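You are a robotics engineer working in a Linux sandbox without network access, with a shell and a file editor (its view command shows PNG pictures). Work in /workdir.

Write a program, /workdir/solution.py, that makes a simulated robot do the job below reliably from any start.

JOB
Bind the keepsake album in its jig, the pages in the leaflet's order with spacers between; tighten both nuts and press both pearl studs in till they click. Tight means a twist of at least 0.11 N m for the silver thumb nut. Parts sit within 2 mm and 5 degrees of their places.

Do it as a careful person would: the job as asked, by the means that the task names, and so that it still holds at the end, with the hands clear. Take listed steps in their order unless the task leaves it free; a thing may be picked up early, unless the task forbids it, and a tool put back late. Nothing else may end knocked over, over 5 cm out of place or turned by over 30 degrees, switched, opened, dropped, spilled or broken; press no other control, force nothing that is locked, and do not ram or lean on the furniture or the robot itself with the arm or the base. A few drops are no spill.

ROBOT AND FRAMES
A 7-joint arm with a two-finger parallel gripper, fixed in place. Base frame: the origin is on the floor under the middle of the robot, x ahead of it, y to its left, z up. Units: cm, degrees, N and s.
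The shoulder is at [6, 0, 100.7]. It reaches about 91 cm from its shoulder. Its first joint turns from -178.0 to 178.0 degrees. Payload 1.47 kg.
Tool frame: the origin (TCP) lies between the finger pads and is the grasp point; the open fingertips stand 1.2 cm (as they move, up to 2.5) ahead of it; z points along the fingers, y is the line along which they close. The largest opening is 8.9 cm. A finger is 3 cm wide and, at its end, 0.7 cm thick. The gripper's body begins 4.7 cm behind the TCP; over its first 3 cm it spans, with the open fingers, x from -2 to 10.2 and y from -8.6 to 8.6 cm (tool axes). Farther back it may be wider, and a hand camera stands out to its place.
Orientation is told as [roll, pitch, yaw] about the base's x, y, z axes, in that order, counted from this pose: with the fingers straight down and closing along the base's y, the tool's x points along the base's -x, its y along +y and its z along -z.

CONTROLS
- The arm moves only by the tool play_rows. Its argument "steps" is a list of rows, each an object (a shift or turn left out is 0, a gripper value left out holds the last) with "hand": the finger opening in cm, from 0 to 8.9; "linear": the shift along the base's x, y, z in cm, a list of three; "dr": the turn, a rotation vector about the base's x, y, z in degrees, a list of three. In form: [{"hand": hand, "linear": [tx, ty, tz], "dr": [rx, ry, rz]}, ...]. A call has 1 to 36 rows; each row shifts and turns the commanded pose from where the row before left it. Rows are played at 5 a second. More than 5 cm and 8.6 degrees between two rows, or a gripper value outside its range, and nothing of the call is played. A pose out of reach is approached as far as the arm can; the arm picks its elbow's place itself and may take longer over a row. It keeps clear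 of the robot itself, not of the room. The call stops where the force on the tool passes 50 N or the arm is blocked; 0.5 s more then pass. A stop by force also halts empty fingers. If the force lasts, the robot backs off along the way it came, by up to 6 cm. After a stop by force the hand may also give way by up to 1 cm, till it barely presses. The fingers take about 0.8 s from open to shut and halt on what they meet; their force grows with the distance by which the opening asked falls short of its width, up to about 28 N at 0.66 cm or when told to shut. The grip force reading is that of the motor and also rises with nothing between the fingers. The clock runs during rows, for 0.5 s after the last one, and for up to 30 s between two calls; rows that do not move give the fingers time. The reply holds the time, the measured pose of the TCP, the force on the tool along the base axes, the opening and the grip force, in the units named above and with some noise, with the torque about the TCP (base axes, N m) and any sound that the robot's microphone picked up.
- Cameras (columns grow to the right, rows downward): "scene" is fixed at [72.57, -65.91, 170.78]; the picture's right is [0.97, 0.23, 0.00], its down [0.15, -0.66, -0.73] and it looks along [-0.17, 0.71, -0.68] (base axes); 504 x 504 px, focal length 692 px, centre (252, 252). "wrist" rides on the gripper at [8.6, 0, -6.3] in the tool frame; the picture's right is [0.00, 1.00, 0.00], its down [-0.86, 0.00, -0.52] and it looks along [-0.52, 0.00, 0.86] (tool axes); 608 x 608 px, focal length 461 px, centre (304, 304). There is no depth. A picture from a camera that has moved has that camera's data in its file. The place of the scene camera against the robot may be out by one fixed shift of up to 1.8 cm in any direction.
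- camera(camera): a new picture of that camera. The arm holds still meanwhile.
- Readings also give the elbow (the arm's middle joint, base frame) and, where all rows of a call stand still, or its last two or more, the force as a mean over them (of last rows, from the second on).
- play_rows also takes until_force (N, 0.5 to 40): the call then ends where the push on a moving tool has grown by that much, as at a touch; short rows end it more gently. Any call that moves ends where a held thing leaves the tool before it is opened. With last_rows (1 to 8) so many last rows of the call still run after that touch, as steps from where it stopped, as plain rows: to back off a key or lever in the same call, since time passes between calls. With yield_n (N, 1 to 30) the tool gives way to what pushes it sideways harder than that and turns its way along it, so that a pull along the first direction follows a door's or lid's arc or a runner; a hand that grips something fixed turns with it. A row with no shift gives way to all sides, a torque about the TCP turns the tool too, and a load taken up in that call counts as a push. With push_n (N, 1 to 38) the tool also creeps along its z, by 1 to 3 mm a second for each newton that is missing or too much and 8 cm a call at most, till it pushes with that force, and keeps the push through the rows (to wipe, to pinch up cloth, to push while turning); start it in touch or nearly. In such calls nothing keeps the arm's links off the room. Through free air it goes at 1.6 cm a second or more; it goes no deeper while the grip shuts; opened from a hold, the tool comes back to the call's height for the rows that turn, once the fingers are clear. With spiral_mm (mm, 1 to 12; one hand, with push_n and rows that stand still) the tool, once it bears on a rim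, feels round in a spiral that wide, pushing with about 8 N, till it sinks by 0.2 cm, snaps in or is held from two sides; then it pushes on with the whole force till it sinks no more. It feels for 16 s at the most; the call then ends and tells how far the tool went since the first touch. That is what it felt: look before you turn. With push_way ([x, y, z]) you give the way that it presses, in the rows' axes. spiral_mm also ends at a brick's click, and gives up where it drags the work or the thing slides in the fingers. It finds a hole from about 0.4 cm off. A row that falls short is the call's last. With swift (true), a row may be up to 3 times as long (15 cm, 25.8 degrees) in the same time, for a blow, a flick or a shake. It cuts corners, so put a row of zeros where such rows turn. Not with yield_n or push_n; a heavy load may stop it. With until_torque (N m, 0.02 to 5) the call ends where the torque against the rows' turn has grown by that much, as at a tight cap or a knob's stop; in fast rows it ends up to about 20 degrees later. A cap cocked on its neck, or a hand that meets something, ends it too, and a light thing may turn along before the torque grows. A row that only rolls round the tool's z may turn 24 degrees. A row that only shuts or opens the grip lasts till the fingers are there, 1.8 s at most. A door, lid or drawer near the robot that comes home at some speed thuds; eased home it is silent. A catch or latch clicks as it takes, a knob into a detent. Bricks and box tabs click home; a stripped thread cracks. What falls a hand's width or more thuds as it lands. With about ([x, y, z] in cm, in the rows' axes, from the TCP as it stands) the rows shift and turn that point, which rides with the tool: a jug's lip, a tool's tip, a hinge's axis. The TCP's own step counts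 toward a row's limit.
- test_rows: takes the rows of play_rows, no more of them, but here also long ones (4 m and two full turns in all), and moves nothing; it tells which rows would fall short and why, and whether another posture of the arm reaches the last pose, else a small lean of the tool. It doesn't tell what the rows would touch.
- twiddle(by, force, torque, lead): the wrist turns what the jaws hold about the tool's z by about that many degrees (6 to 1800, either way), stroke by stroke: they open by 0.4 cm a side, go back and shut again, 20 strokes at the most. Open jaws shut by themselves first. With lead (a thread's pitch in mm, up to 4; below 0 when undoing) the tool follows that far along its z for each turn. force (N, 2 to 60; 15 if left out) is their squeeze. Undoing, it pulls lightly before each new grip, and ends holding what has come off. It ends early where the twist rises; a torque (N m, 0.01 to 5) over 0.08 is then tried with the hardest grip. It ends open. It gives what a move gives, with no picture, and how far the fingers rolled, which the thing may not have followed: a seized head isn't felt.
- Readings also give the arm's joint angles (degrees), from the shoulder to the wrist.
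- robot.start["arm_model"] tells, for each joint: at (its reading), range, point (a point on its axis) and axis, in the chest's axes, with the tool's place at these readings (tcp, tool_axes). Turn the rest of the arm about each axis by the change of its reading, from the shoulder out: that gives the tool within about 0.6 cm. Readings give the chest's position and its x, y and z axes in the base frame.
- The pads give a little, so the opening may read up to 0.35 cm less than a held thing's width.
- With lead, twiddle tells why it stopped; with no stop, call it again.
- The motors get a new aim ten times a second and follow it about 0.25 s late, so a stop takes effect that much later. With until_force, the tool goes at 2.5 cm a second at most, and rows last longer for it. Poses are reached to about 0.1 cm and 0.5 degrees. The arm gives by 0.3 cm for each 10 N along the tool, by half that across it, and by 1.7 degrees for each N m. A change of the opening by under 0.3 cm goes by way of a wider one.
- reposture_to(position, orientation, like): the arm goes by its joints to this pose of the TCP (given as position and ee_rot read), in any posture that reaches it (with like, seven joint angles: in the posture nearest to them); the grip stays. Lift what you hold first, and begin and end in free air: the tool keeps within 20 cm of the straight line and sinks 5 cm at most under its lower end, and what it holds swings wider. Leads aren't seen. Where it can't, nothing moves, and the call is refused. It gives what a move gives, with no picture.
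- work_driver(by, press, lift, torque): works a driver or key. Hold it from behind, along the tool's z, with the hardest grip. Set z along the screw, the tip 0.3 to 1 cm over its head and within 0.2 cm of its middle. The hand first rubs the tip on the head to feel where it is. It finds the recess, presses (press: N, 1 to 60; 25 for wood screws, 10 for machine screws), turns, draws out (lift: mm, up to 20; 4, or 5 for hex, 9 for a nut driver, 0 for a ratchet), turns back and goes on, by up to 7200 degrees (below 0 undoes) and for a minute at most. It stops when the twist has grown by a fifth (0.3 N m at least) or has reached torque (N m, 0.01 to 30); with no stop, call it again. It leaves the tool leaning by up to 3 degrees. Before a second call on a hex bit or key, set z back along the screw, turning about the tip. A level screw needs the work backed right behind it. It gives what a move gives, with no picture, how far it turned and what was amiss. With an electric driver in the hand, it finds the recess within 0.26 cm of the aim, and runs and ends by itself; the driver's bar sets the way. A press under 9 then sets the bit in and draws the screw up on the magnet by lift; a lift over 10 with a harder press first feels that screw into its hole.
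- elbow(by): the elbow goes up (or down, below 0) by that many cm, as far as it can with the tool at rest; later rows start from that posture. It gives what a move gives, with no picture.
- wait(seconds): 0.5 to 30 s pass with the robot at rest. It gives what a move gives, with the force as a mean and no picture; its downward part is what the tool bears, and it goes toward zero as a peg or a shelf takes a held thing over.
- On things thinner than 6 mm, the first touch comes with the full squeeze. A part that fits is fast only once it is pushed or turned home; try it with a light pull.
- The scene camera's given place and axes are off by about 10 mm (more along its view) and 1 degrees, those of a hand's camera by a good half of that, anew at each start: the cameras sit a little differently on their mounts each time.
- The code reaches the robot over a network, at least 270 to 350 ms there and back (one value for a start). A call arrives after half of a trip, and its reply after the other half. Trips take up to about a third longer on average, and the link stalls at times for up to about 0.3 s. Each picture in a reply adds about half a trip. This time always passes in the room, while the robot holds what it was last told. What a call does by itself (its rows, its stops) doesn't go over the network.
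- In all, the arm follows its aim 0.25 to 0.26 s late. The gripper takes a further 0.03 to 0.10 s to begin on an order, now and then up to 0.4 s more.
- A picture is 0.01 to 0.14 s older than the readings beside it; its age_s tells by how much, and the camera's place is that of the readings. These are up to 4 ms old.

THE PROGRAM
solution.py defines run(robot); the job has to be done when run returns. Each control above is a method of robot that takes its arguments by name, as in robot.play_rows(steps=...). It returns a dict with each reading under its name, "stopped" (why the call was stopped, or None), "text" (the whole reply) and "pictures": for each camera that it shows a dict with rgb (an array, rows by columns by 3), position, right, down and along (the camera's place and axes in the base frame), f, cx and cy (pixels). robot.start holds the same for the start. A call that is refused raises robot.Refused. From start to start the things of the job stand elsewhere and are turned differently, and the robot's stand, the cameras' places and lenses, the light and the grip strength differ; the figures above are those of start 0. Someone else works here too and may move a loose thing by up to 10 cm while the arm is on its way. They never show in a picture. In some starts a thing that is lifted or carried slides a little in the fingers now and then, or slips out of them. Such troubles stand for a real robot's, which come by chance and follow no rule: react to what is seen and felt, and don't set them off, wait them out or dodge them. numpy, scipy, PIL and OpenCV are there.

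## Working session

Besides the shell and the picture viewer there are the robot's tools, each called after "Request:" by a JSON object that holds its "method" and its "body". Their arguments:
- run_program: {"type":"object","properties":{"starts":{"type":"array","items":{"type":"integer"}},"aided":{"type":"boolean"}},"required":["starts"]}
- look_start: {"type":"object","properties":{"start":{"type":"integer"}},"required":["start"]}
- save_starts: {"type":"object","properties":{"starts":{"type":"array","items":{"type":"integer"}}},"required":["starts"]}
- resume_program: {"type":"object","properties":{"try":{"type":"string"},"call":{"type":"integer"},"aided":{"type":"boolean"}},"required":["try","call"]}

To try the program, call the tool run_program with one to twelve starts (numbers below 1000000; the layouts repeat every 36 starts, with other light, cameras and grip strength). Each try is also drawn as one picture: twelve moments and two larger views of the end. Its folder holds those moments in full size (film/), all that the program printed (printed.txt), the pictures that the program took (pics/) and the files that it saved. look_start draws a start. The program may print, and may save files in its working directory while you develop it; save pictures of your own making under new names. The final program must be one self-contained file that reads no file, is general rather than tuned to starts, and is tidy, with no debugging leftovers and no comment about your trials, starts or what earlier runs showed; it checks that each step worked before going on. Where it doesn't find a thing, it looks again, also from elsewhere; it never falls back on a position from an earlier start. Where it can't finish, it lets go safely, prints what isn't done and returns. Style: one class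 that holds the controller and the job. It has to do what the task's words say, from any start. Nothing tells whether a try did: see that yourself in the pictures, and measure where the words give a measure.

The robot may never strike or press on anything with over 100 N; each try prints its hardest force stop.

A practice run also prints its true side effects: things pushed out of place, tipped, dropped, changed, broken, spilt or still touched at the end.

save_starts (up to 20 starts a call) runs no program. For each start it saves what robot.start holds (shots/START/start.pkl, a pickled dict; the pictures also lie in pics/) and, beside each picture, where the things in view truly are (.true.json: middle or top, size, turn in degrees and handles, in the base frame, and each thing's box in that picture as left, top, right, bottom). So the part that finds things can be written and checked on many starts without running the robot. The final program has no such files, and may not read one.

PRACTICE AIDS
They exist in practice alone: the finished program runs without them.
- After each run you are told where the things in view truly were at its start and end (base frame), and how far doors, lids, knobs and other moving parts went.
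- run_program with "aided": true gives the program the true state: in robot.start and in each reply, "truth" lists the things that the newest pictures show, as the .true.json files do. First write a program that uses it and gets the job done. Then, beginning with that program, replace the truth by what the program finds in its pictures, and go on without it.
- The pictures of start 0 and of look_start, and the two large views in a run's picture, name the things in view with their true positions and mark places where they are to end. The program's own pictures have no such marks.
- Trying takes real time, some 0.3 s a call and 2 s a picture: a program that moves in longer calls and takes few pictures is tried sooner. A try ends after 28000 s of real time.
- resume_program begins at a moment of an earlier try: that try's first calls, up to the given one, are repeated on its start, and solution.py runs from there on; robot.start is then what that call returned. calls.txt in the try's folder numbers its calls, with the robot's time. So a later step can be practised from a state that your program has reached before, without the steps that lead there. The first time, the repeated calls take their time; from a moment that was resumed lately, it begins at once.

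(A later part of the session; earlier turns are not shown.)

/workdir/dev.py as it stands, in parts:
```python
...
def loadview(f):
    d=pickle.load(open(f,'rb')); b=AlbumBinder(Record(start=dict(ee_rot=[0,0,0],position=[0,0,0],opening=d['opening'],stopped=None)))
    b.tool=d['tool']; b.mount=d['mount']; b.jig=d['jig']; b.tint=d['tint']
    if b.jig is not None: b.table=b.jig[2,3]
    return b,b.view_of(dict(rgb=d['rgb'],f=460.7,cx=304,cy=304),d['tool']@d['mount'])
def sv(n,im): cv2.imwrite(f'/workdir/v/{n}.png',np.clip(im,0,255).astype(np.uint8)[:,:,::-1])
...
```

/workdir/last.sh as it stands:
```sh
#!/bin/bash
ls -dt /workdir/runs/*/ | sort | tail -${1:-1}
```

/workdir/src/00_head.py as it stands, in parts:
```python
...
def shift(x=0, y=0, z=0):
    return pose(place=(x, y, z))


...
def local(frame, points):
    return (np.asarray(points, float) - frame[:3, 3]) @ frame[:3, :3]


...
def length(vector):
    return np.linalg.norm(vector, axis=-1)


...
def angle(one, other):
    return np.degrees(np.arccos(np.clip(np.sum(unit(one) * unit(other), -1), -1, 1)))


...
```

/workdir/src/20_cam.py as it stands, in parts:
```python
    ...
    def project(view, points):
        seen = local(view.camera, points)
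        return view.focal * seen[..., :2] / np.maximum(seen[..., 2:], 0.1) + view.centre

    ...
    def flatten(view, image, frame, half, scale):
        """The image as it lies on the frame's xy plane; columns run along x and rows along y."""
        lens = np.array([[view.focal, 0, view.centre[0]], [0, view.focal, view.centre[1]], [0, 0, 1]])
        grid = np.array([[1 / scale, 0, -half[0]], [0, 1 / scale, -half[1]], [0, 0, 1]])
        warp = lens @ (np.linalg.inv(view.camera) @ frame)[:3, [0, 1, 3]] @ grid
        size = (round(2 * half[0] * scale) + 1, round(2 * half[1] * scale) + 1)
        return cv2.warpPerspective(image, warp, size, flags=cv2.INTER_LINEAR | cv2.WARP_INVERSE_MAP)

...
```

Request:
{"method": "run_program", "body": {"starts": [0], "aided": true}}

```text
start 0: the program ran to its end; ended at 135 s after 70 calls; force stops 0; side effects: none; picture: runs/008_start0/film.png
truly, at the start (base frame, cm): spacer strip middle [33.7, 38.4, 75.8], turned -45.0 degrees; pink page middle [77.6, 9.2, 75.9], turned -46.0 degrees; spacer strip middle [36.6, 41.2, 75.8], turned -45.0 degrees; yellow page middle [74.1, 24.7, 75.9], turned -46.0 degrees; spacer strip middle [39.4, 44.0, 75.8], turned -45.0 degrees; green page middle [71.6, 3.5, 75.9], turned -46.0 degrees; spacer strip middle [42.3, 46.8, 75.8], turned -45.0 degrees; blue page middle [68.2, 19.0, 75.9], turned -46.0 degrees; spacer strip middle [45.1, 49.7, 75.8], turned -45.0 degrees; purple page middle [62.3, 13.3, 75.9], turned -46.0 degrees; spacer strip middle [48.0, 52.5, 75.8], turned -45.0 degrees; front cover middle [88.8, 16.9, 75.3], turned -71.0 degrees; silver thumb nut middle [30.5, 48.7, 75.3], turned 90.0 degrees; pearl stud middle [53.1, 20.7, 74.8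], turned -13.0 degrees; silver thumb nut middle [34.7, 54.0, 75.3], turned 35.0 degrees; spacer rest middle [38.7, 47.6, 74.8], turned -45.0 degrees
truly, at the end (base frame, cm): spacer strip middle [33.7, 38.4, 75.8], turned -45.0 degrees; pink page middle [77.6, 9.2, 75.9], turned -46.0 degrees; spacer strip middle [36.6, 41.2, 75.8], turned -45.0 degrees; yellow page middle [74.1, 24.7, 75.9], turned -46.0 degrees; spacer strip middle [39.4, 44.0, 75.8], turned -45.0 degrees; green page middle [71.6, 3.5, 75.9], turned -46.0 degrees; spacer strip middle [42.3, 46.8, 75.8], turned -45.0 degrees; blue page middle [68.2, 19.0, 75.9], turned -46.0 degrees; spacer strip middle [45.1, 49.7, 75.8], turned -45.0 degrees; purple page middle [62.3, 13.3, 75.9], turned -46.0 degrees; spacer strip middle [48.0, 52.5, 75.8], turned -45.0 degrees; front cover middle [88.8, 16.9, 75.3], turned -71.0 degrees; silver thumb nut middle [30.5, 48.7, 75.3], turned 90.0 degrees; silver thumb nut middle [34.7, 54.0, 75.3], turned 35.0 degrees; page rest middle [72.9, 14.1, 74.8], turned -46.0 degrees; pencil case middle [102.5, 23.1, 77.0], turned -51.0 degrees
pose now lies on the row's line, as far along as the tool got F [-0.4, -0.2, 0.2] o 0.0 22.8 q67 [35.7, -108.7] 35 -101 90.8

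TIP 0.0 2.480268704406356 [0.0, 0.4, 0.1]
  play [48.69 28.66 77.46] err [-0.04 -0.01  0.01] [0. 0. 0.]  F [0.0, 0.7, 0.1] o 0.0 23.0 q67 [36.9, -108.3] 36 -101 94.0
  play [48.77 28.62 77.96] err [ 0.05 -0.03 -0.01] [-0.1 -0.1  0.1]  F [0.1, 0.1, -0.1] o 0.0 23.2 q67 [50.1, -127.9] 49 -126 95.7
  play [48.71 28.61 76.79] err [-0.01 -0.04  2.32] [-0.1 -0.1  0.1] stopped in row 10: the force on the tool changed by as much as was asked; the commanded pose now lies on the row's line, as far along as the tool got F [-0.1, -0.1, 1.5] o 0.0 22.8 q67 [48.8, -128.5] 48 -127 98.5
TIP lean 20 2.8202687044063595 [0.9, 0.4, -0.2]
  play [48.72 28.62 77.81] err [0.01 0.01 0.02] [0. 0. 0.]  F [0.4, -0.1, 0.1] o 0.0 22.9 q67 [49.8, -127.8] 49 -126 101.8
  play [48.73 28.65 78.05] err [ 0.01 -0.    0.08] [-0.1  0.1 -0.1]  F [-0.6, 0.3, 1.1] o 0.0 22.5 q67 [66.9, -138.7] 67 -139 103.4
  play [48.7  28.63 76.83] err [-0.02 -0.02  2.36] [-0.2  0.2 -0. ] stopped in row 9: the force on the tool changed by as much as was asked; the commanded pose now lies on the row's line, as far along as the tool got F [0.3, 0.4, -0.8] o 0.0 23.2 q67 [65.8, -139.4] 66 -140 106.2
TIP lean 40 2.8602687044063515 [0.5, 0.7, 0.8]
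  play [48.81 28.63 77.81] err [ 0.1   0.   -0.02] [-0.1 -0.1 -0. ]  F [-0.2, -0.2, 0.0] o 0.0 22.8 q67 [66.7, -138.7] 67 -139 109.4
  play [48.66 28.7  86.03] err [-0.06  0.05  0.06] [-0.  -0.3 -0.1]  F [-0.2, 0.5, -0.1] o 8.88 0.0 q67 [48.4, -102.8] 48 -101 111.7
  play [32.91 52.23 81.63] err [-0.01  0.05  0.05] [-0.3  0.  -0.1]  F [0.7, 0.0, -0.5] o 8.88 0.2 q67 [50.3, 12.0] 50 18 115.2
  play [31.19 50.51 79.9 ] err [-0.02  0.04 -0.02] [-0.   0.1 -0.3]  F [-0.3, 0.2, 0.1] o 8.88 0.1 q67 [6.0, 25.6] 11 68 117.7
  play [43.68 47.79 99.09] err [-0.09  0.05  0.12] [-0.1  0.1 -0.2]  F [0.3, 0.2, 0.2] o 8.88 0.1 q67 [77.1, 1.4] 77 7 120.5
  play [37.45 42.87 96.15] err [-0.11  0.05  0.01] [-0.   0.3  0. ]  F [-0.7, -0.4, 0.0] o 8.88 0.0 q67 [19.5, 23.4] 19 22 122.7
  play [ 71.21   8.79 100.09] err [-0.19  0.04 -0.05] [-0.1  0.2 -0. ]  F [-0.4, -0.2, -0.7] o 8.88 0.1 q67 [56.4, -71.5] 46 -60 127.2
  play [80.32 15.4  83.82] err [-0.02  0.05  0.11] [0.2 0.2 0.1]  F [-0.9, 0.2, 0.6] o 8.88 0.0 q67 [9.7, -95.1] 6 180 130.3
  play [75.12 14.45 83.04] err [-0.05  0.03  0.03] [ 0.   0.6 -0.3]  F [-0.9, 0.5, -0.4] o 8.88 0.0 q67 [39.2, -61.1] 39 178 134.4
```

```bash
cd /workdir; d=$(./last.sh); grep -E "TIP|cal" $d/printed.txt; grep -m2 stopped $d/printed.txt;  python3 - $d <<'E'
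from dev import *
d=sys.argv[1]; L=[]
for n,P in ((10,[53.1,20.7,74.8]),(11,[53.1,20.7,74.8]),(12,[34.7,54,75.3]),(13,[34.7,54,75.3])):
    b,v=loadview(f'{d}/v{n:03d}.pkl'); q=b.project(v,np.array(P)); L.append(cv2.resize(cv2.getRectSubPix(v.rgb,(100,100),tuple(q)),(450,450),interpolation=cv2.INTER_CUBIC)); print(length(v.camera[:3,3]-P),angle(v.camera[:3,3]-P,Z))
R=[]
for n,P,z,h,s in ((14,(-18,-3),1.6,(12,14),21),(15,(27,-3),1.6,(15,14),21)):
    b,v=loadview(f'{d}/v{n:03d}.pkl'); im=b.flatten(v,v.rgb,b.jig@shift(*P,z),h,s)[::-1].copy()
    for x in range(-h[0],h[0]+1):
        for y in range(-h[1],h[1]+1): cv2.circle(im,((x+h[0])*s,(h[1]-y)*s),1 if x%5 or y%5 else 2,(0,255,0) if x%5 or y%5 else (255,0,0),-1)
    R.append(im)
b,v=loadview(f'{d}/v016.pkl'); R.append(v.rgb[:589]); R=np.hstack(R); L=np.hstack(L)
sv('a',np.vstack([L[:,:R.shape[1]],R]))
E
```

```text
cal 0.0702145416916693 168 168 [55.79 35.72 73.97] -44.99065104420846 [ 0.01  0.66 -0.91]
TIP 8.86 1.270268704406348 [-0.3, -0.2, -0.7]
TIP 6.97 1.930268704406359 [-1.4, -0.3, -0.2]
TIP 5.19 2.2902687044063583 [-0.2, -0.1, -0.2]
TIP 3.47 2.510268704406357 [-0.2, -0.4, -0.5]
TIP 1.62 2.5602687044063543 [-0.1, -0.4, 0.4]
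TIP 0.0 2.480268704406356 [0.0, 0.4, 0.1]
TIP lean 20 2.8202687044063595 [0.9, 0.4, -0.2]
TIP lean 40 2.8602687044063515 [0.5, 0.7, 0.8]
  play [48.76 28.6  75.24] err [ 0.04 -0.05  0.77] [-0.2 -0.1 -0.2] stopped in row 16: the force on the tool changed by as much as was asked; the commanded pose now lies on the row's line, as far along as the tool got F [0.3, 0.1, 0.2] o 8.86 0.0 q67 [34.6, -109.7] 34 -101 52.6
  play [48.79 28.62 75.9 ] err [ 0.07 -0.03  1.43] [ 0.1  0.1 -0.2] stopped in row 12: the force on the tool changed by as much as was asked; the commanded pose now lies on the row's line, as far along as the tool got F [0.4, 0.1, -0.5] o 6.97 0.1 q67 [35.4, -109.8] 35 -101 61.0
14.01743682609859 41.563141333954675
42.61948130258908 70.44561945070134
14.97325227102737 1.308180202325184
33.22495836386266 17.778847056433477
```

View /workdir/v/a.png

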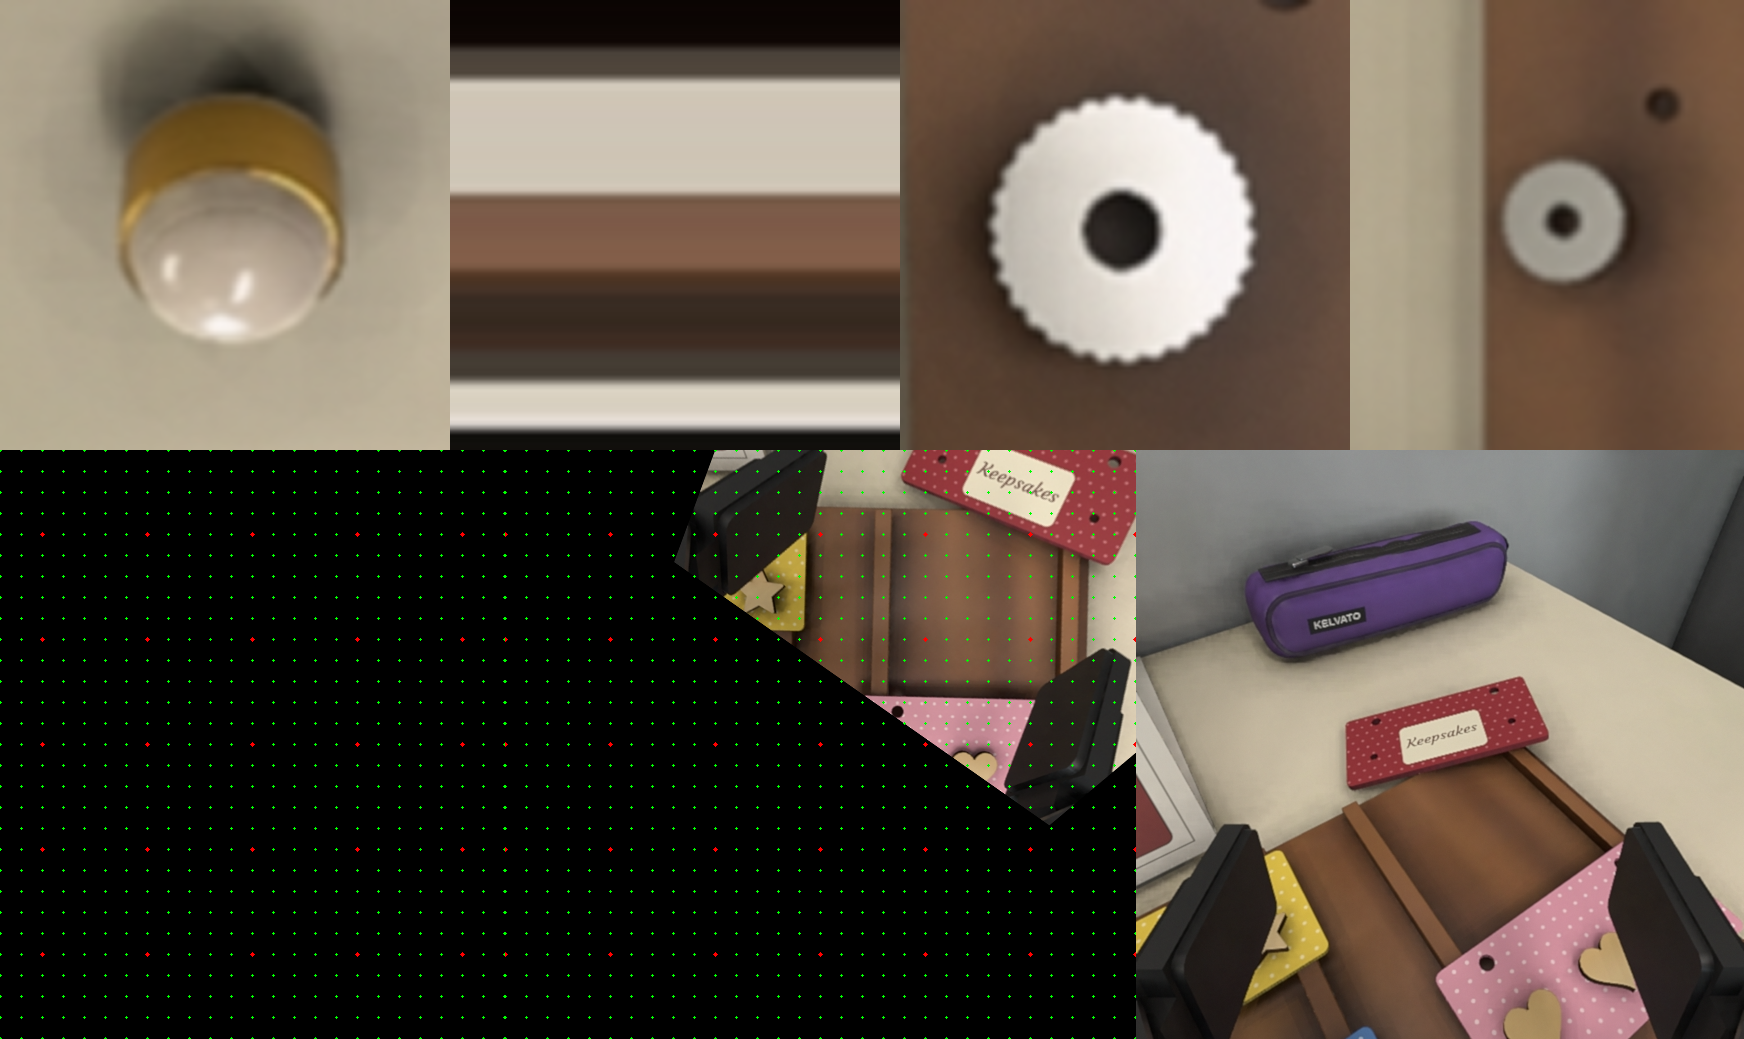

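```bash
cd /workdir; d=$(./last.sh); python3 - $d <<'E'
from dev import *
d=sys.argv[1]; L=[]
for n,P in ((9,[53.1,20.7,74.8]),(10,[53.1,20.7,74.8]),(11,[34.7,54,75.3])):
    b,v=loadview(f'{d}/v{n:03d}.pkl'); q=b.project(v,np.array(P)); L.append(cv2.resize(cv2.getRectSubPix(v.rgb,(100,100),tuple(q)),(400,400),interpolation=cv2.INTER_CUBIC)); print(length(v.camera[:3,3]-P),angle(v.camera[:3,3]-P,Z))
R=[]
for n,P,z,h,s in ((13,(-20,-3),1.6,(11,14),26),(14,(27,-3),1.6,(15,14),26)):
    b,v=loadview(f'{d}/v{n:03d}.pkl'); im=b.flatten(v,v.rgb,b.jig@shift(*P,z),h,s)[::-1].copy()
    for x in range(-h[0],h[0]+1):
        for y in range(-h[1],h[1]+1): cv2.circle(im,((x+h[0])*s,(h[1]-y)*s),1 if x%5 or y%5 else 2,(0,255,0) if x%5 or y%5 else (255,0,0),-1)
    R.append(im)
R=np.hstack(R); L=np.hstack(L); L=cv2.copyMakeBorder(L,0,0,0,R.shape[1]-L.shape[1],0)
sv('a',np.vstack([L,R]))
print(local(b.jig,[[38.7,47.6,74],[72.9,14.1,74]]))
E
```

```text
13.911004765809077 23.784015336628347
14.01743682609859 41.563141333954675
15.03798519768743 23.746602739088505
[[-20.48  -3.68   0.03]
 [ 27.39  -3.2    0.03]]
```

View /workdir/v/a.png

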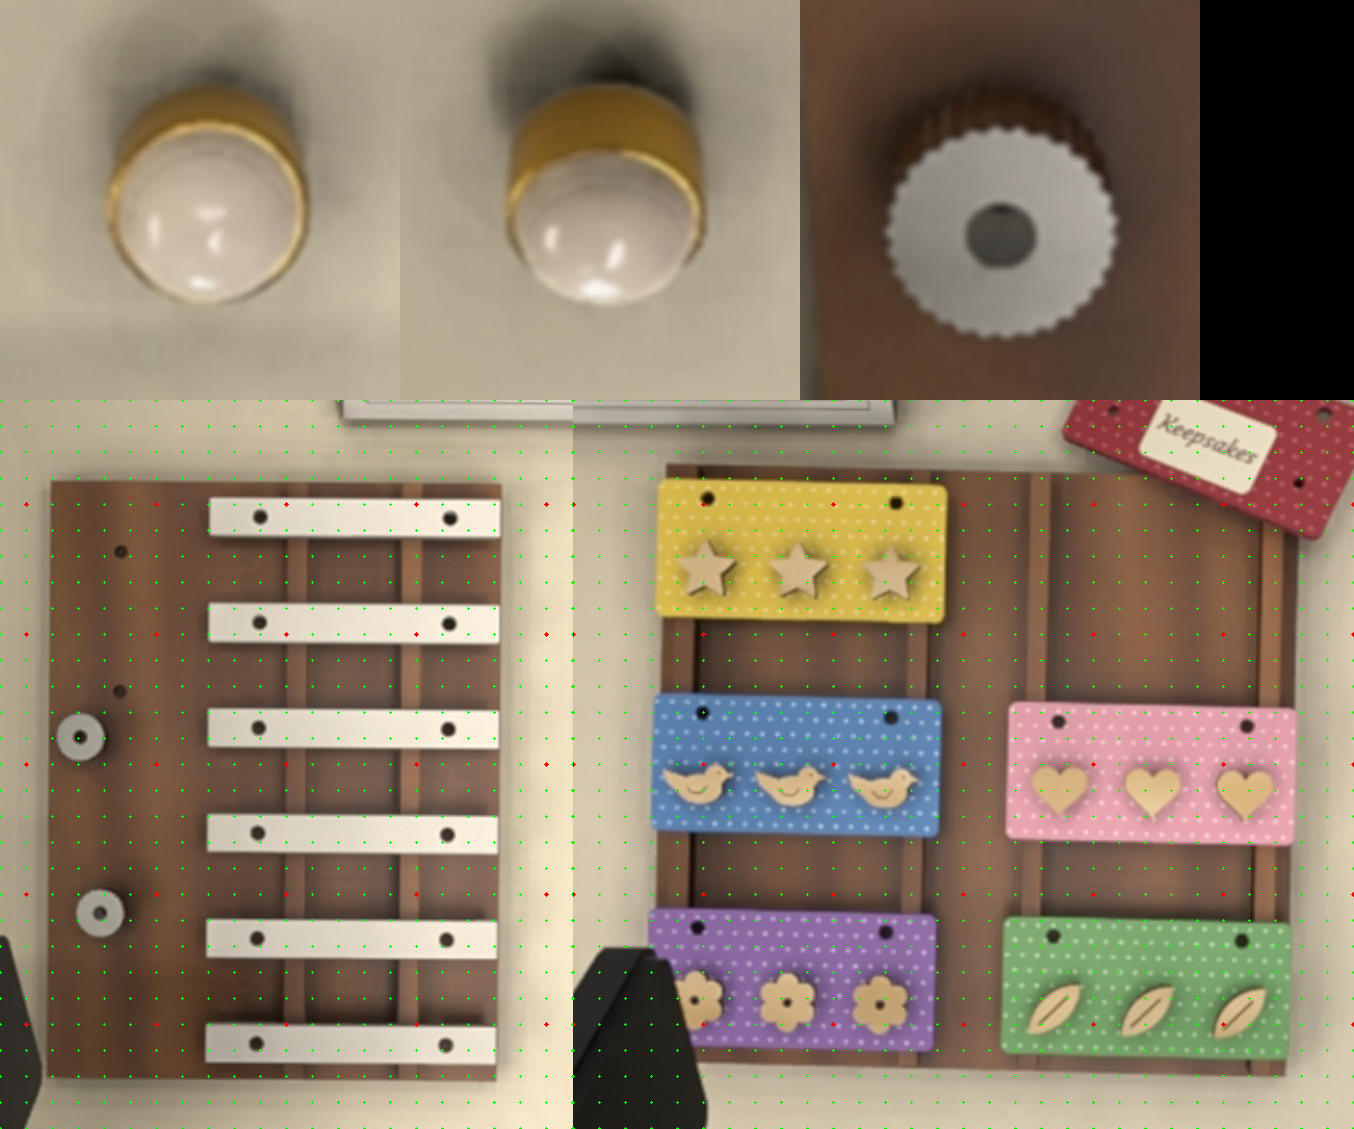

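```bash
cd /workdir; ls; ls runs; cat build.sh; cat src/00_head.py src/01_const.py src/10_arm.py
```

```text
__pycache__
base.py
build.sh
cal.py
col.py
dev.py
fing.py
j1.py
last.sh
main.py
mont.py
pics
runs
shots
solution.py
src
start0
tab.py
truth.py
v
003_start0
004_start0
005_start5
006_start2
007_start34
007_start8
008_start0
#!/bin/bash
cd /workdir; cat src/*.py > main.py
"""Binds the keepsake album: spacers and pages onto the posts, the cover, two nuts, two studs.

Lengths are in cm and angles in degrees. Poses are 4 x 4 matrices in the base frame. The frame of
a flat part lies in the middle of its upper face, with x along it and y toward its post holes.
The frame of a nut or a stud lies in the middle of its cylinder, with z up through its top.
"""
from itertools import product
from types import SimpleNamespace as Record

import cv2
import numpy as np
from scipy.optimize import least_squares, linear_sum_assignment
from scipy.spatial.transform import Rotation

X, Y, Z = np.eye(3)


def pose(axes=np.eye(3), place=(0, 0, 0)):
    matrix = np.eye(4)
    matrix[:3, :3], matrix[:3, 3] = axes, place
    return matrix


def shift(x=0, y=0, z=0):
    return pose(place=(x, y, z))


def turn(vector):
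    """The rotation matrix of a rotation vector."""
    return cv2.Rodrigues(np.radians(np.asarray(vector, float)))[0]


def turn_between(axes, goal):
    return Rotation.from_matrix(goal[:3, :3] @ axes[:3, :3].T).as_rotvec(degrees=True)


def nudge(frame, step):
    """The frame after a turn (step[:3]) and a shift (step[3:]) in its own axes."""
    return frame @ pose(turn(step[:3]), step[3:6])


def carry(frame, points):
    return np.asarray(points, float) @ frame[:3, :3].T + frame[:3, 3]


def local(frame, points):
    return (np.asarray(points, float) - frame[:3, 3]) @ frame[:3, :3]


def moved(frame, vector):
    return pose(frame[:3, :3], frame[:3, 3] + vector)


def length(vector):
    return np.linalg.norm(vector, axis=-1)


def unit(vector):
    return vector / np.maximum(length(vector), 1e-9)[..., None]


def bearing(vector):
    return np.degrees(np.arctan2(vector[..., 1], vector[..., 0]))


def angle(one, other):
    return np.degrees(np.arccos(np.clip(np.sum(unit(one) * unit(other), -1), -1, 1)))


def swing(start, goal):
    """The shortest rotation vector that takes one direction to another."""
    return unit(np.cross(start, goal)) * angle(start, goal)


def lattice(*axes):
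    return np.array(list(product(*axes)), float)


# The robot.
DOWN = np.diag([-1.0, 1.0, -1.0])
SHOULDER = np.array([6.0, 0.0, 100.7])
UPPER_ARM, FOREARM, WRIST_OFFSET, HAND_LENGTH = 29.77, 35.12, 7.6, 24.7
FOREARM_SKEW = 12.75
CAMERA_MOUNT = pose(np.array([[0, 1, 0], [-0.856, 0, -0.517], [-0.517, 0, 0.856]]).T,
                    (8.64, 0, -6.35))
WIDE_OPEN = 8.9
USUAL_TABLE_HEIGHT = 75.0

# The kit.
PAGE_LENGTH, PAGE_WIDTH, ORNAMENT = 11.0, 5.2, 0.4
POST_X, POST_Y, POST_TOP, BACK_COVER_TOP = 3.6, 1.9, 5.7, 1.0
BUTTON_X, BUTTON_Y, BUTTON_RADIUS, BUTTON_EYE = 3.5, -0.7, 1.05, 0.26


class AlbumBinder:
    """The controller of the arm and its hand camera, and the job that they do."""

    def __init__(self, robot):
        self.robot = robot
        self.reading = self.tool = self.aim = None
        self.note(robot.start)
        self.mount = CAMERA_MOUNT
        self.tint = np.zeros(3, np.float32)
        self.jig = None
        self.table = USUAL_TABLE_HEIGHT
        self.fixtures = {}
        self.parts = []

    # ---------------------------------------------------------------- the arm

    def note(self, reply, aim=None):
        """Keeps a reply's readings, and the commanded pose as long as the arm follows it."""
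        self.reading = reply
        axes = Rotation.from_euler("xyz", reply["ee_rot"], degrees=True).as_matrix()
        self.tool = pose(axes @ DOWN, reply["position"])
        follows = (aim is not None and not reply["stopped"]
                   and length(aim[:3, 3] - self.tool[:3, 3]) < 0.5
                   and length(turn_between(aim, self.tool)) < 1.2)
        self.aim = aim if follows else self.tool
        return reply

    def play(self, path, hand=None, step=4.0, rest=1, **options):
        """Goes through the poses in straight lines and returns why it stopped, if it did."""
        rows, last = [], self.aim
        for goal in path:
            way, rotation = goal[:3, 3] - last[:3, 3], turn_between(last, goal)
            count = int(max(1, np.ceil(length(way) / step), np.ceil(length(rotation) / 8.4)))
            rows += [({"linear": list(way / count), "dr": list(rotation / count)},
                      pose(turn(rotation * k / count) @ last[:3, :3], last[:3, 3] + way * k / count))
                     for k in range(1, count + 1)]
            last = goal
        rows += [({}, last) for _ in range(rest)]
        if hand is not None:
            rows[0][0]["hand"] = float(hand)
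        for first in range(0, len(rows), 36):
            steps, aims = zip(*rows[first:first + 36])
            if self.note(self.robot.play_rows(steps=list(steps), **options), aims[-1])["stopped"]:
                break
        return self.reading["stopped"]

    def set_hand(self, opening):
        self.play([], hand=opening, rest=3)

    def corrected(self, goal):
        """The pose to command so that the arm's present lag puts the tool at the goal."""
        return pose(turn(turn_between(self.tool, self.aim)) @ goal[:3, :3],
                    goal[:3, 3] + self.aim[:3, 3] - self.tool[:3, 3])

    @staticmethod
    def posture(tool):
        """The arm with its elbow up at this pose: spare reach, wrist point, joints 6 and 7."""
        along = tool[:3, 2]
        heel = tool[:3, 3] - HAND_LENGTH * along
        forearm = unit(heel - SHOULDER)
        for _ in range(4):
            back = -unit(forearm - (forearm @ along) * along)
            wrist = heel + WRIST_OFFSET * back
            span = length(wrist - SHOULDER)
            cosine = (span ** 2 + FOREARM ** 2 - UPPER_ARM ** 2) / (2 * span * FOREARM)
            dip = np.degrees(np.arccos(min(cosine, 1))) + FOREARM_SKEW
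            line = unit(wrist - SHOULDER)
            forearm = turn(unit(np.cross(Z, line)) * dip) @ line
        roll = bearing(tool[:3, :3].T @ -back)
        return Record(spare=UPPER_ARM + FOREARM - span, wrist=wrist, forearm=forearm,
                      bend=angle(forearm, along), roll=-roll)

    def reaches(self, tool, spare=0.6):
        arm = self.posture(tool)
        return arm.spare > spare and 15 < arm.bend < 150 and abs(arm.roll) < 160

    @staticmethod
    def tool_axes(yaw, lean=0, roll=0):
        """Fingers down, turned by yaw; a lean swings the fingertips toward the camera's side."""
        return turn(Z * yaw) @ DOWN @ turn(Y * lean) @ turn(X * roll)
```

```bash
cd /workdir; cat src/20_cam.py src/30_cal.py dev.py; cat solution.py; cat truth.py mont.py last.sh
```

```text
    # ---------------------------------------------------------------- pictures

    def view_of(self, picture, camera=None):
        """A picture with its camera's pose and its colours as log R/G, log B/G and log G."""
        if camera is None:
            axes = np.array([picture[key] for key in ("right", "down", "along")]).T
            camera = pose(axes, picture["position"])
        rgb = np.asarray(picture["rgb"], np.float32)
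        red, green, blue = cv2.split(np.log(cv2.GaussianBlur(rgb, (0, 0), 0.7) + 4))
        return Record(rgb=rgb, colour=np.dstack([red - green, blue - green, green]) - self.tint,
                      camera=camera, focal=picture["f"], tool=self.tool,
                      centre=np.array([picture["cx"], picture["cy"]]) - 0.5,
                      opening=self.reading["opening"])

    def snap(self):
        picture = self.robot.camera(camera="wrist")["pictures"]["wrist"]
        return self.view_of(picture, self.tool @ self.mount)

    @staticmethod
    def project(view, points):
        seen = local(view.camera, points)
        return view.focal * seen[..., :2] / np.maximum(seen[..., 2:], 0.1) + view.centre

    @staticmethod
    def flatten(view, image, frame, half, scale):
        """The image as it lies on the frame's xy plane; columns run along x and rows along y."""
        lens = np.array([[view.focal, 0, view.centre[0]], [0, view.focal, view.centre[1]], [0, 0, 1]])
        grid = np.array([[1 / scale, 0, -half[0]], [0, 1 / scale, -half[1]], [0, 0, 1]])
        warp = lens @ (np.linalg.inv(view.camera) @ frame)[:3, [0, 1, 3]] @ grid
        size = (round(2 * half[0] * scale) + 1, round(2 * half[1] * scale) + 1)
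        return cv2.warpPerspective(image, warp, size, flags=cv2.INTER_LINEAR | cv2.WARP_INVERSE_MAP)

    def looking(self, target, distance, axes, pixel=(0, -40)):
        """The tool pose with these axes that shows the target that far from the picture's middle."""
        ray = axes @ self.mount[:3, :3] @ unit(np.array([*pixel, 460.0]))
        return pose(axes, target - distance * ray - axes @ self.mount[:3, 3])

    def match(self, view, image, frame, half, shape, reach, yaws, scale=3):
        """Correlates a shape with an image on a plane; returns the peaks as (score, pose).

        shape(x, y) gives the expected value and the weight of each point within reach of it.
        """
        flat = self.flatten(view, image, frame, half, scale)
        size = int(reach * scale)
        y, x = np.mgrid[-size:size + 1, -size:size + 1] / scale
        best, best_yaw = np.zeros_like(flat), np.zeros_like(flat)
        for yaw in yaws:
            cos, sin = np.cos(np.radians(yaw)), np.sin(np.radians(yaw))
            value, weight = (a.astype(np.float32) for a in shape(cos * x + sin * y, cos * y - sin * x))
            value, weight = cv2.GaussianBlur(value, (0, 0), 0.7), weight / weight.sum()
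            value -= (value * weight).sum()
            mean, square, joint = (cv2.filter2D(a, -1, b, borderType=cv2.BORDER_CONSTANT) for a, b in
                                   ((flat, weight), (flat * flat, weight), (flat, value * weight)))
            score = joint / np.sqrt((square - mean ** 2 + 0.02) * (value ** 2 * weight).sum())
            best_yaw[score > best] = yaw
            best = np.maximum(best, score)
        peaks = np.argwhere((best == cv2.dilate(best, np.ones((2 * scale + 1,) * 2))) & (best > 0.3))
        found = [(best[row, column], nudge(frame, (0, 0, best_yaw[row, column],
                                                   column / scale - half[0], row / scale - half[1], 0)))
                 for row, column in peaks]
        return sorted(found, key=lambda peak: -peak[0])

    # ---------------------------------------------------------------- the jig and the camera

    def spot_jig(self, view):
        """The rough pose of the red back cover with its three buttons, or None."""
        def back_cover(x, y):
            button = np.hypot(np.minimum(abs(x), abs(abs(x) - BUTTON_X)), y - BUTTON_Y) < BUTTON_RADIUS
            card = (abs(x) < PAGE_LENGTH / 2) & (abs(y) < PAGE_WIDTH / 2)
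            return card & ~button, (abs(x) < 6.3) & (abs(y) < 3.4)

        redness = view.colour[..., 0] + 1.2 * np.minimum(view.colour[..., 1] + 0.1, 0)
        found = self.match(view, np.clip((redness - 0.3) / 0.4, 0, 1), shift(40, 0, self.table + 0.5),
                           (55, 85), back_cover, 7.5, range(0, 360, 8))
        return found[0][1] if found and found[0][0] > 0.63 else None

    def button_eyes(self, view, buttons):
        """The buttons' thread holes near this pose: their places in that frame and their pixels."""
        scale, half = 25, (6, 3)
        flat = cv2.GaussianBlur(self.flatten(view, view.rgb[..., :2].mean(2), buttons, half, scale), (0, 0), 1)
        disc = cv2.getStructuringElement(cv2.MORPH_ELLIPSE, (9, 9))
        dark = cv2.morphologyEx(flat, cv2.MORPH_BLACKHAT, disc)
        corners = lattice((-1, 1), (-1, 1)) * BUTTON_EYE
        fours = np.min([np.roll(dark, (corner * scale).round().astype(int), (0, 1))
                        for corner in corners], 0)
        grid = np.dstack(np.mgrid[:dark.shape[0], :dark.shape[1]][::-1]) / scale - half
        places, pixels = [], []
        for middle in lattice((-BUTTON_X, 0, BUTTON_X), (BUTTON_Y,)):
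            near = fours * (length(grid - middle) < 1.7)
            for corner in corners if near.max() > 10 else ():
                eye = grid.reshape(-1, 2)[near.argmax()] + corner
                for _ in range(3):
                    patch = length(grid - eye) < 0.2
                    eye = np.average(grid[patch], 0, np.maximum(dark[patch] - 0.3 * dark[patch].max(), 1e-6))
                places.append((*(middle + corner), 0))
                pixels.append(self.project(view, carry(buttons, (*eye, 0))))
        return np.reshape(places, (-1, 3)), np.reshape(pixels, (-1, 2))

    def adjust(self, views, buttons):
        """Fits the camera's mount and the buttons' pose to the views; returns the pose and misses."""
        eyes = [self.button_eyes(view, buttons) for view in views]
        mount = self.mount

        def misses(step):
            self.mount = nudge(mount, step[:6])
            for view in views:
                view.camera = view.tool @ self.mount
            frame = nudge(buttons, (0, 0, *step[6:]))
            return np.concatenate([(self.project(view, carry(frame, places)) - pixels).ravel()
                                   for view, (places, pixels) in zip(views, eyes)] + [0.3 * step[:6]])

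        step = least_squares(misses, np.zeros(10), loss="cauchy", f_scale=1.0).x
        return nudge(buttons, (0, 0, *step[6:])), abs(misses(step)[:-6])

    def calibrate(self, buttons):
        """Looks at the buttons from many sides to find the camera's true mount and the jig."""
        yaw, views = bearing(buttons[:3, 0]), []
        for side, lean, roll, pixel in ((0, 0, 0, (0, -50)), (0, 28, 0, (-100, 60)),
                                        (0, -15, -10, (-100, -160)), (-55, 15, 0, (130, -120)),
                                        (-90, 25, 0, (0, -120)), (-125, 10, 0, (-130, -120)),
                                        (-180, 0, 0, (0, -50)), (-180, 25, -10, (0, 50))):
            tool = self.looking(buttons[:3, 3], 20.5, self.tool_axes(yaw + side, lean, roll), pixel)
            if self.reaches(tool):
                self.play([tool], rest=2)
                views.append(self.snap())
        for _ in range(3):
            buttons, misses = self.adjust(views, buttons)
        if (misses < 1).sum() < 90:
            raise RuntimeError("the hand camera could not be calibrated on the back cover")
        self.jig = buttons @ shift(z=-BACK_COVER_TOP - ORNAMENT)
        self.table = self.jig[2, 3]
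        return misses
import sys, pickle, copy; sys.path.insert(0,'/workdir')
from main import *
np.set_printoptions(precision=2,suppress=True,linewidth=220)
class Dev(AlbumBinder):
    verbose=True
    def play(s,path,**k):
        r=super().play(path,**k); l=s.reading
        if s.verbose:
            g=path[-1] if len(path) else s.tool
            print('  play',s.tool[:3,3],'err',s.tool[:3,3]-g[:3,3],turn_between(g,s.tool).round(1),r or '','F',l['ft_force'],'o',l['opening'],l['grasp_force'],'q67',l['joint angles'][5:],f"{s.posture(s.tool).bend:.0f} {s.posture(s.tool).roll:.0f}",l['t'])
        return r
    def snap(s):
        v=super().snap(); s.n=getattr(s,'n',0)+1
        pickle.dump(dict(rgb=v.rgb.astype(np.uint8),tool=v.tool,opening=v.opening,mount=s.mount,jig=s.jig,tint=s.tint),open(f'v{s.n:03d}.pkl','wb')); return v
def loadview(f):
    d=pickle.load(open(f,'rb')); b=AlbumBinder(Record(start=dict(ee_rot=[0,0,0],position=[0,0,0],opening=d['opening'],stopped=None)))
    b.tool=d['tool']; b.mount=d['mount']; b.jig=d['jig']; b.tint=d['tint']
    if b.jig is not None: b.table=b.jig[2,3]
    return b,b.view_of(dict(rgb=d['rgb'],f=460.7,cx=304,cy=304),d['tool']@d['mount'])
def sv(n,im): cv2.imwrite(f'/workdir/v/{n}.png',np.clip(im,0,255).astype(np.uint8)[:,:,::-1])
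def quickstart(c):
    robot=c.robot; c.verbose=False
    J=c.spot_jig(c.view_of(robot.start['pictures']['scene']))
    c.note(robot.reposture_to(position=[40,22,106],orientation=[0,0,-45],like=[33,-5,0,105,0,75,-100]))
    c.play([c.looking(J[:3,3],35,c.tool_axes(-45,25))],rest=2); J=c.spot_jig(c.snap())
    m=c.calibrate(J); print('cal',np.median(m),(m<1).sum(),len(m),c.jig[:3,3],bearing(c.jig[:3,0]),(np.linalg.inv(CAMERA_MOUNT)@c.mount)[:3,3]); c.verbose=True
import sys; sys.path.insert(0,'/workdir')
from dev import *
def run(robot):
    c=Dev(robot); quickstart(c); J=c.jig
    A=c.tool_axes
    c.play([pose(A(-135),carry(J,(0,-5,14)))])
    stud=np.array([53.1,20.7,74.8]); nut=np.array([34.7,54,75.3])
    for lean,d in((0,14),(-18,14)):
        c.play([c.looking(stud,d,A(-135,lean),(0,-60))],rest=2); c.snap()
    P=carry(J,(0,-10,0))
    c.play([pose(A(-135),P+[0,0,8])]); c.play([pose(A(-45),P+[0,0,8])])
    for o in (8.9,7,5.2,3.5,1.6,0):
        c.play([pose(A(-45),P+[0,0,3.4])],hand=o,rest=3)
        c.play([pose(A(-45),P+[0,0,0.5])],step=0.15,until_force=1.5); print(c.reading['text'][:0]); c.note(robot.wait(seconds=1)); print('TIP',c.reading['opening'],c.tool[2,3]-c.table,c.reading['ft_force'])
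        c.play([moved(c.aim,Z)])
    for lean in (20,40):
        c.play([pose(A(-45,lean),P+[0,0,4])]); c.play([pose(A(-45,lean),P+[0,0,0.5])],step=0.15,until_force=1.5); c.note(robot.wait(seconds=1)); print('TIP lean',lean,c.tool[2,3]-c.table,c.reading['ft_force'])
        c.play([moved(c.aim,Z)])
    c.play([pose(A(-45),P+[0,0,12])],hand=8.9)
    for lean,d in((0,15),(25,15)):
        c.play([c.looking(nut,d,A(-135,lean),(0,-60))],rest=2); c.snap()
    c.play([pose(A(-135),carry(J,(-17,0,25)))])
    c.play([c.looking(carry(J,(-18,-3,1)),32,A(-135,31),(0,-20))],rest=2); c.snap()
    c.play([c.looking(carry(J,(30,-3,1)),36,A(-135,31),(0,-20))],rest=2); c.snap()
    c.play([c.looking(np.array([88.8,16.9,75.3]),22,A(-170,55),(0,-20))],rest=2); c.snap()
    c.play([c.looking(np.array([88.8,16.9,75.3]),26,A(-170,75),(0,-20))],rest=2); c.snap()
import json, numpy as np, pickle
def things(s):
    th={}
    for c in ('scene','wrist'):
        for t in json.load(open(f'/workdir/shots/{s}/pics/000_{c}.true.json'))['things']:
            th.setdefault((t['name'],tuple(t['centre'])),t)
    return list(th.values())
import sys, cv2, numpy as np
out=sys.argv[1]; cols=int(sys.argv[2]); sc=float(sys.argv[3]); fs=sys.argv[4:]
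ims=[]
for f in fs:
    im=cv2.imread(f); im=cv2.resize(im,None,fx=sc,fy=sc,interpolation=cv2.INTER_CUBIC if sc>1 else cv2.INTER_AREA)
    cv2.putText(im,f.split('/')[-1][:-4],(4,14),0,0.5,(0,255,255),1); ims.append(im)
h=max(i.shape[0] for i in ims); w=max(i.shape[1] for i in ims)
ims=[cv2.copyMakeBorder(i,0,h-i.shape[0],0,w-i.shape[1],0) for i in ims]
while len(ims)%cols: ims.append(np.zeros_like(ims[0]))
cv2.imwrite(out,np.vstack([np.hstack(ims[j:j+cols]) for j in range(0,len(ims),cols)]))
#!/bin/bash
ls -dt /workdir/runs/*/ | sort | tail -${1:-1}
```

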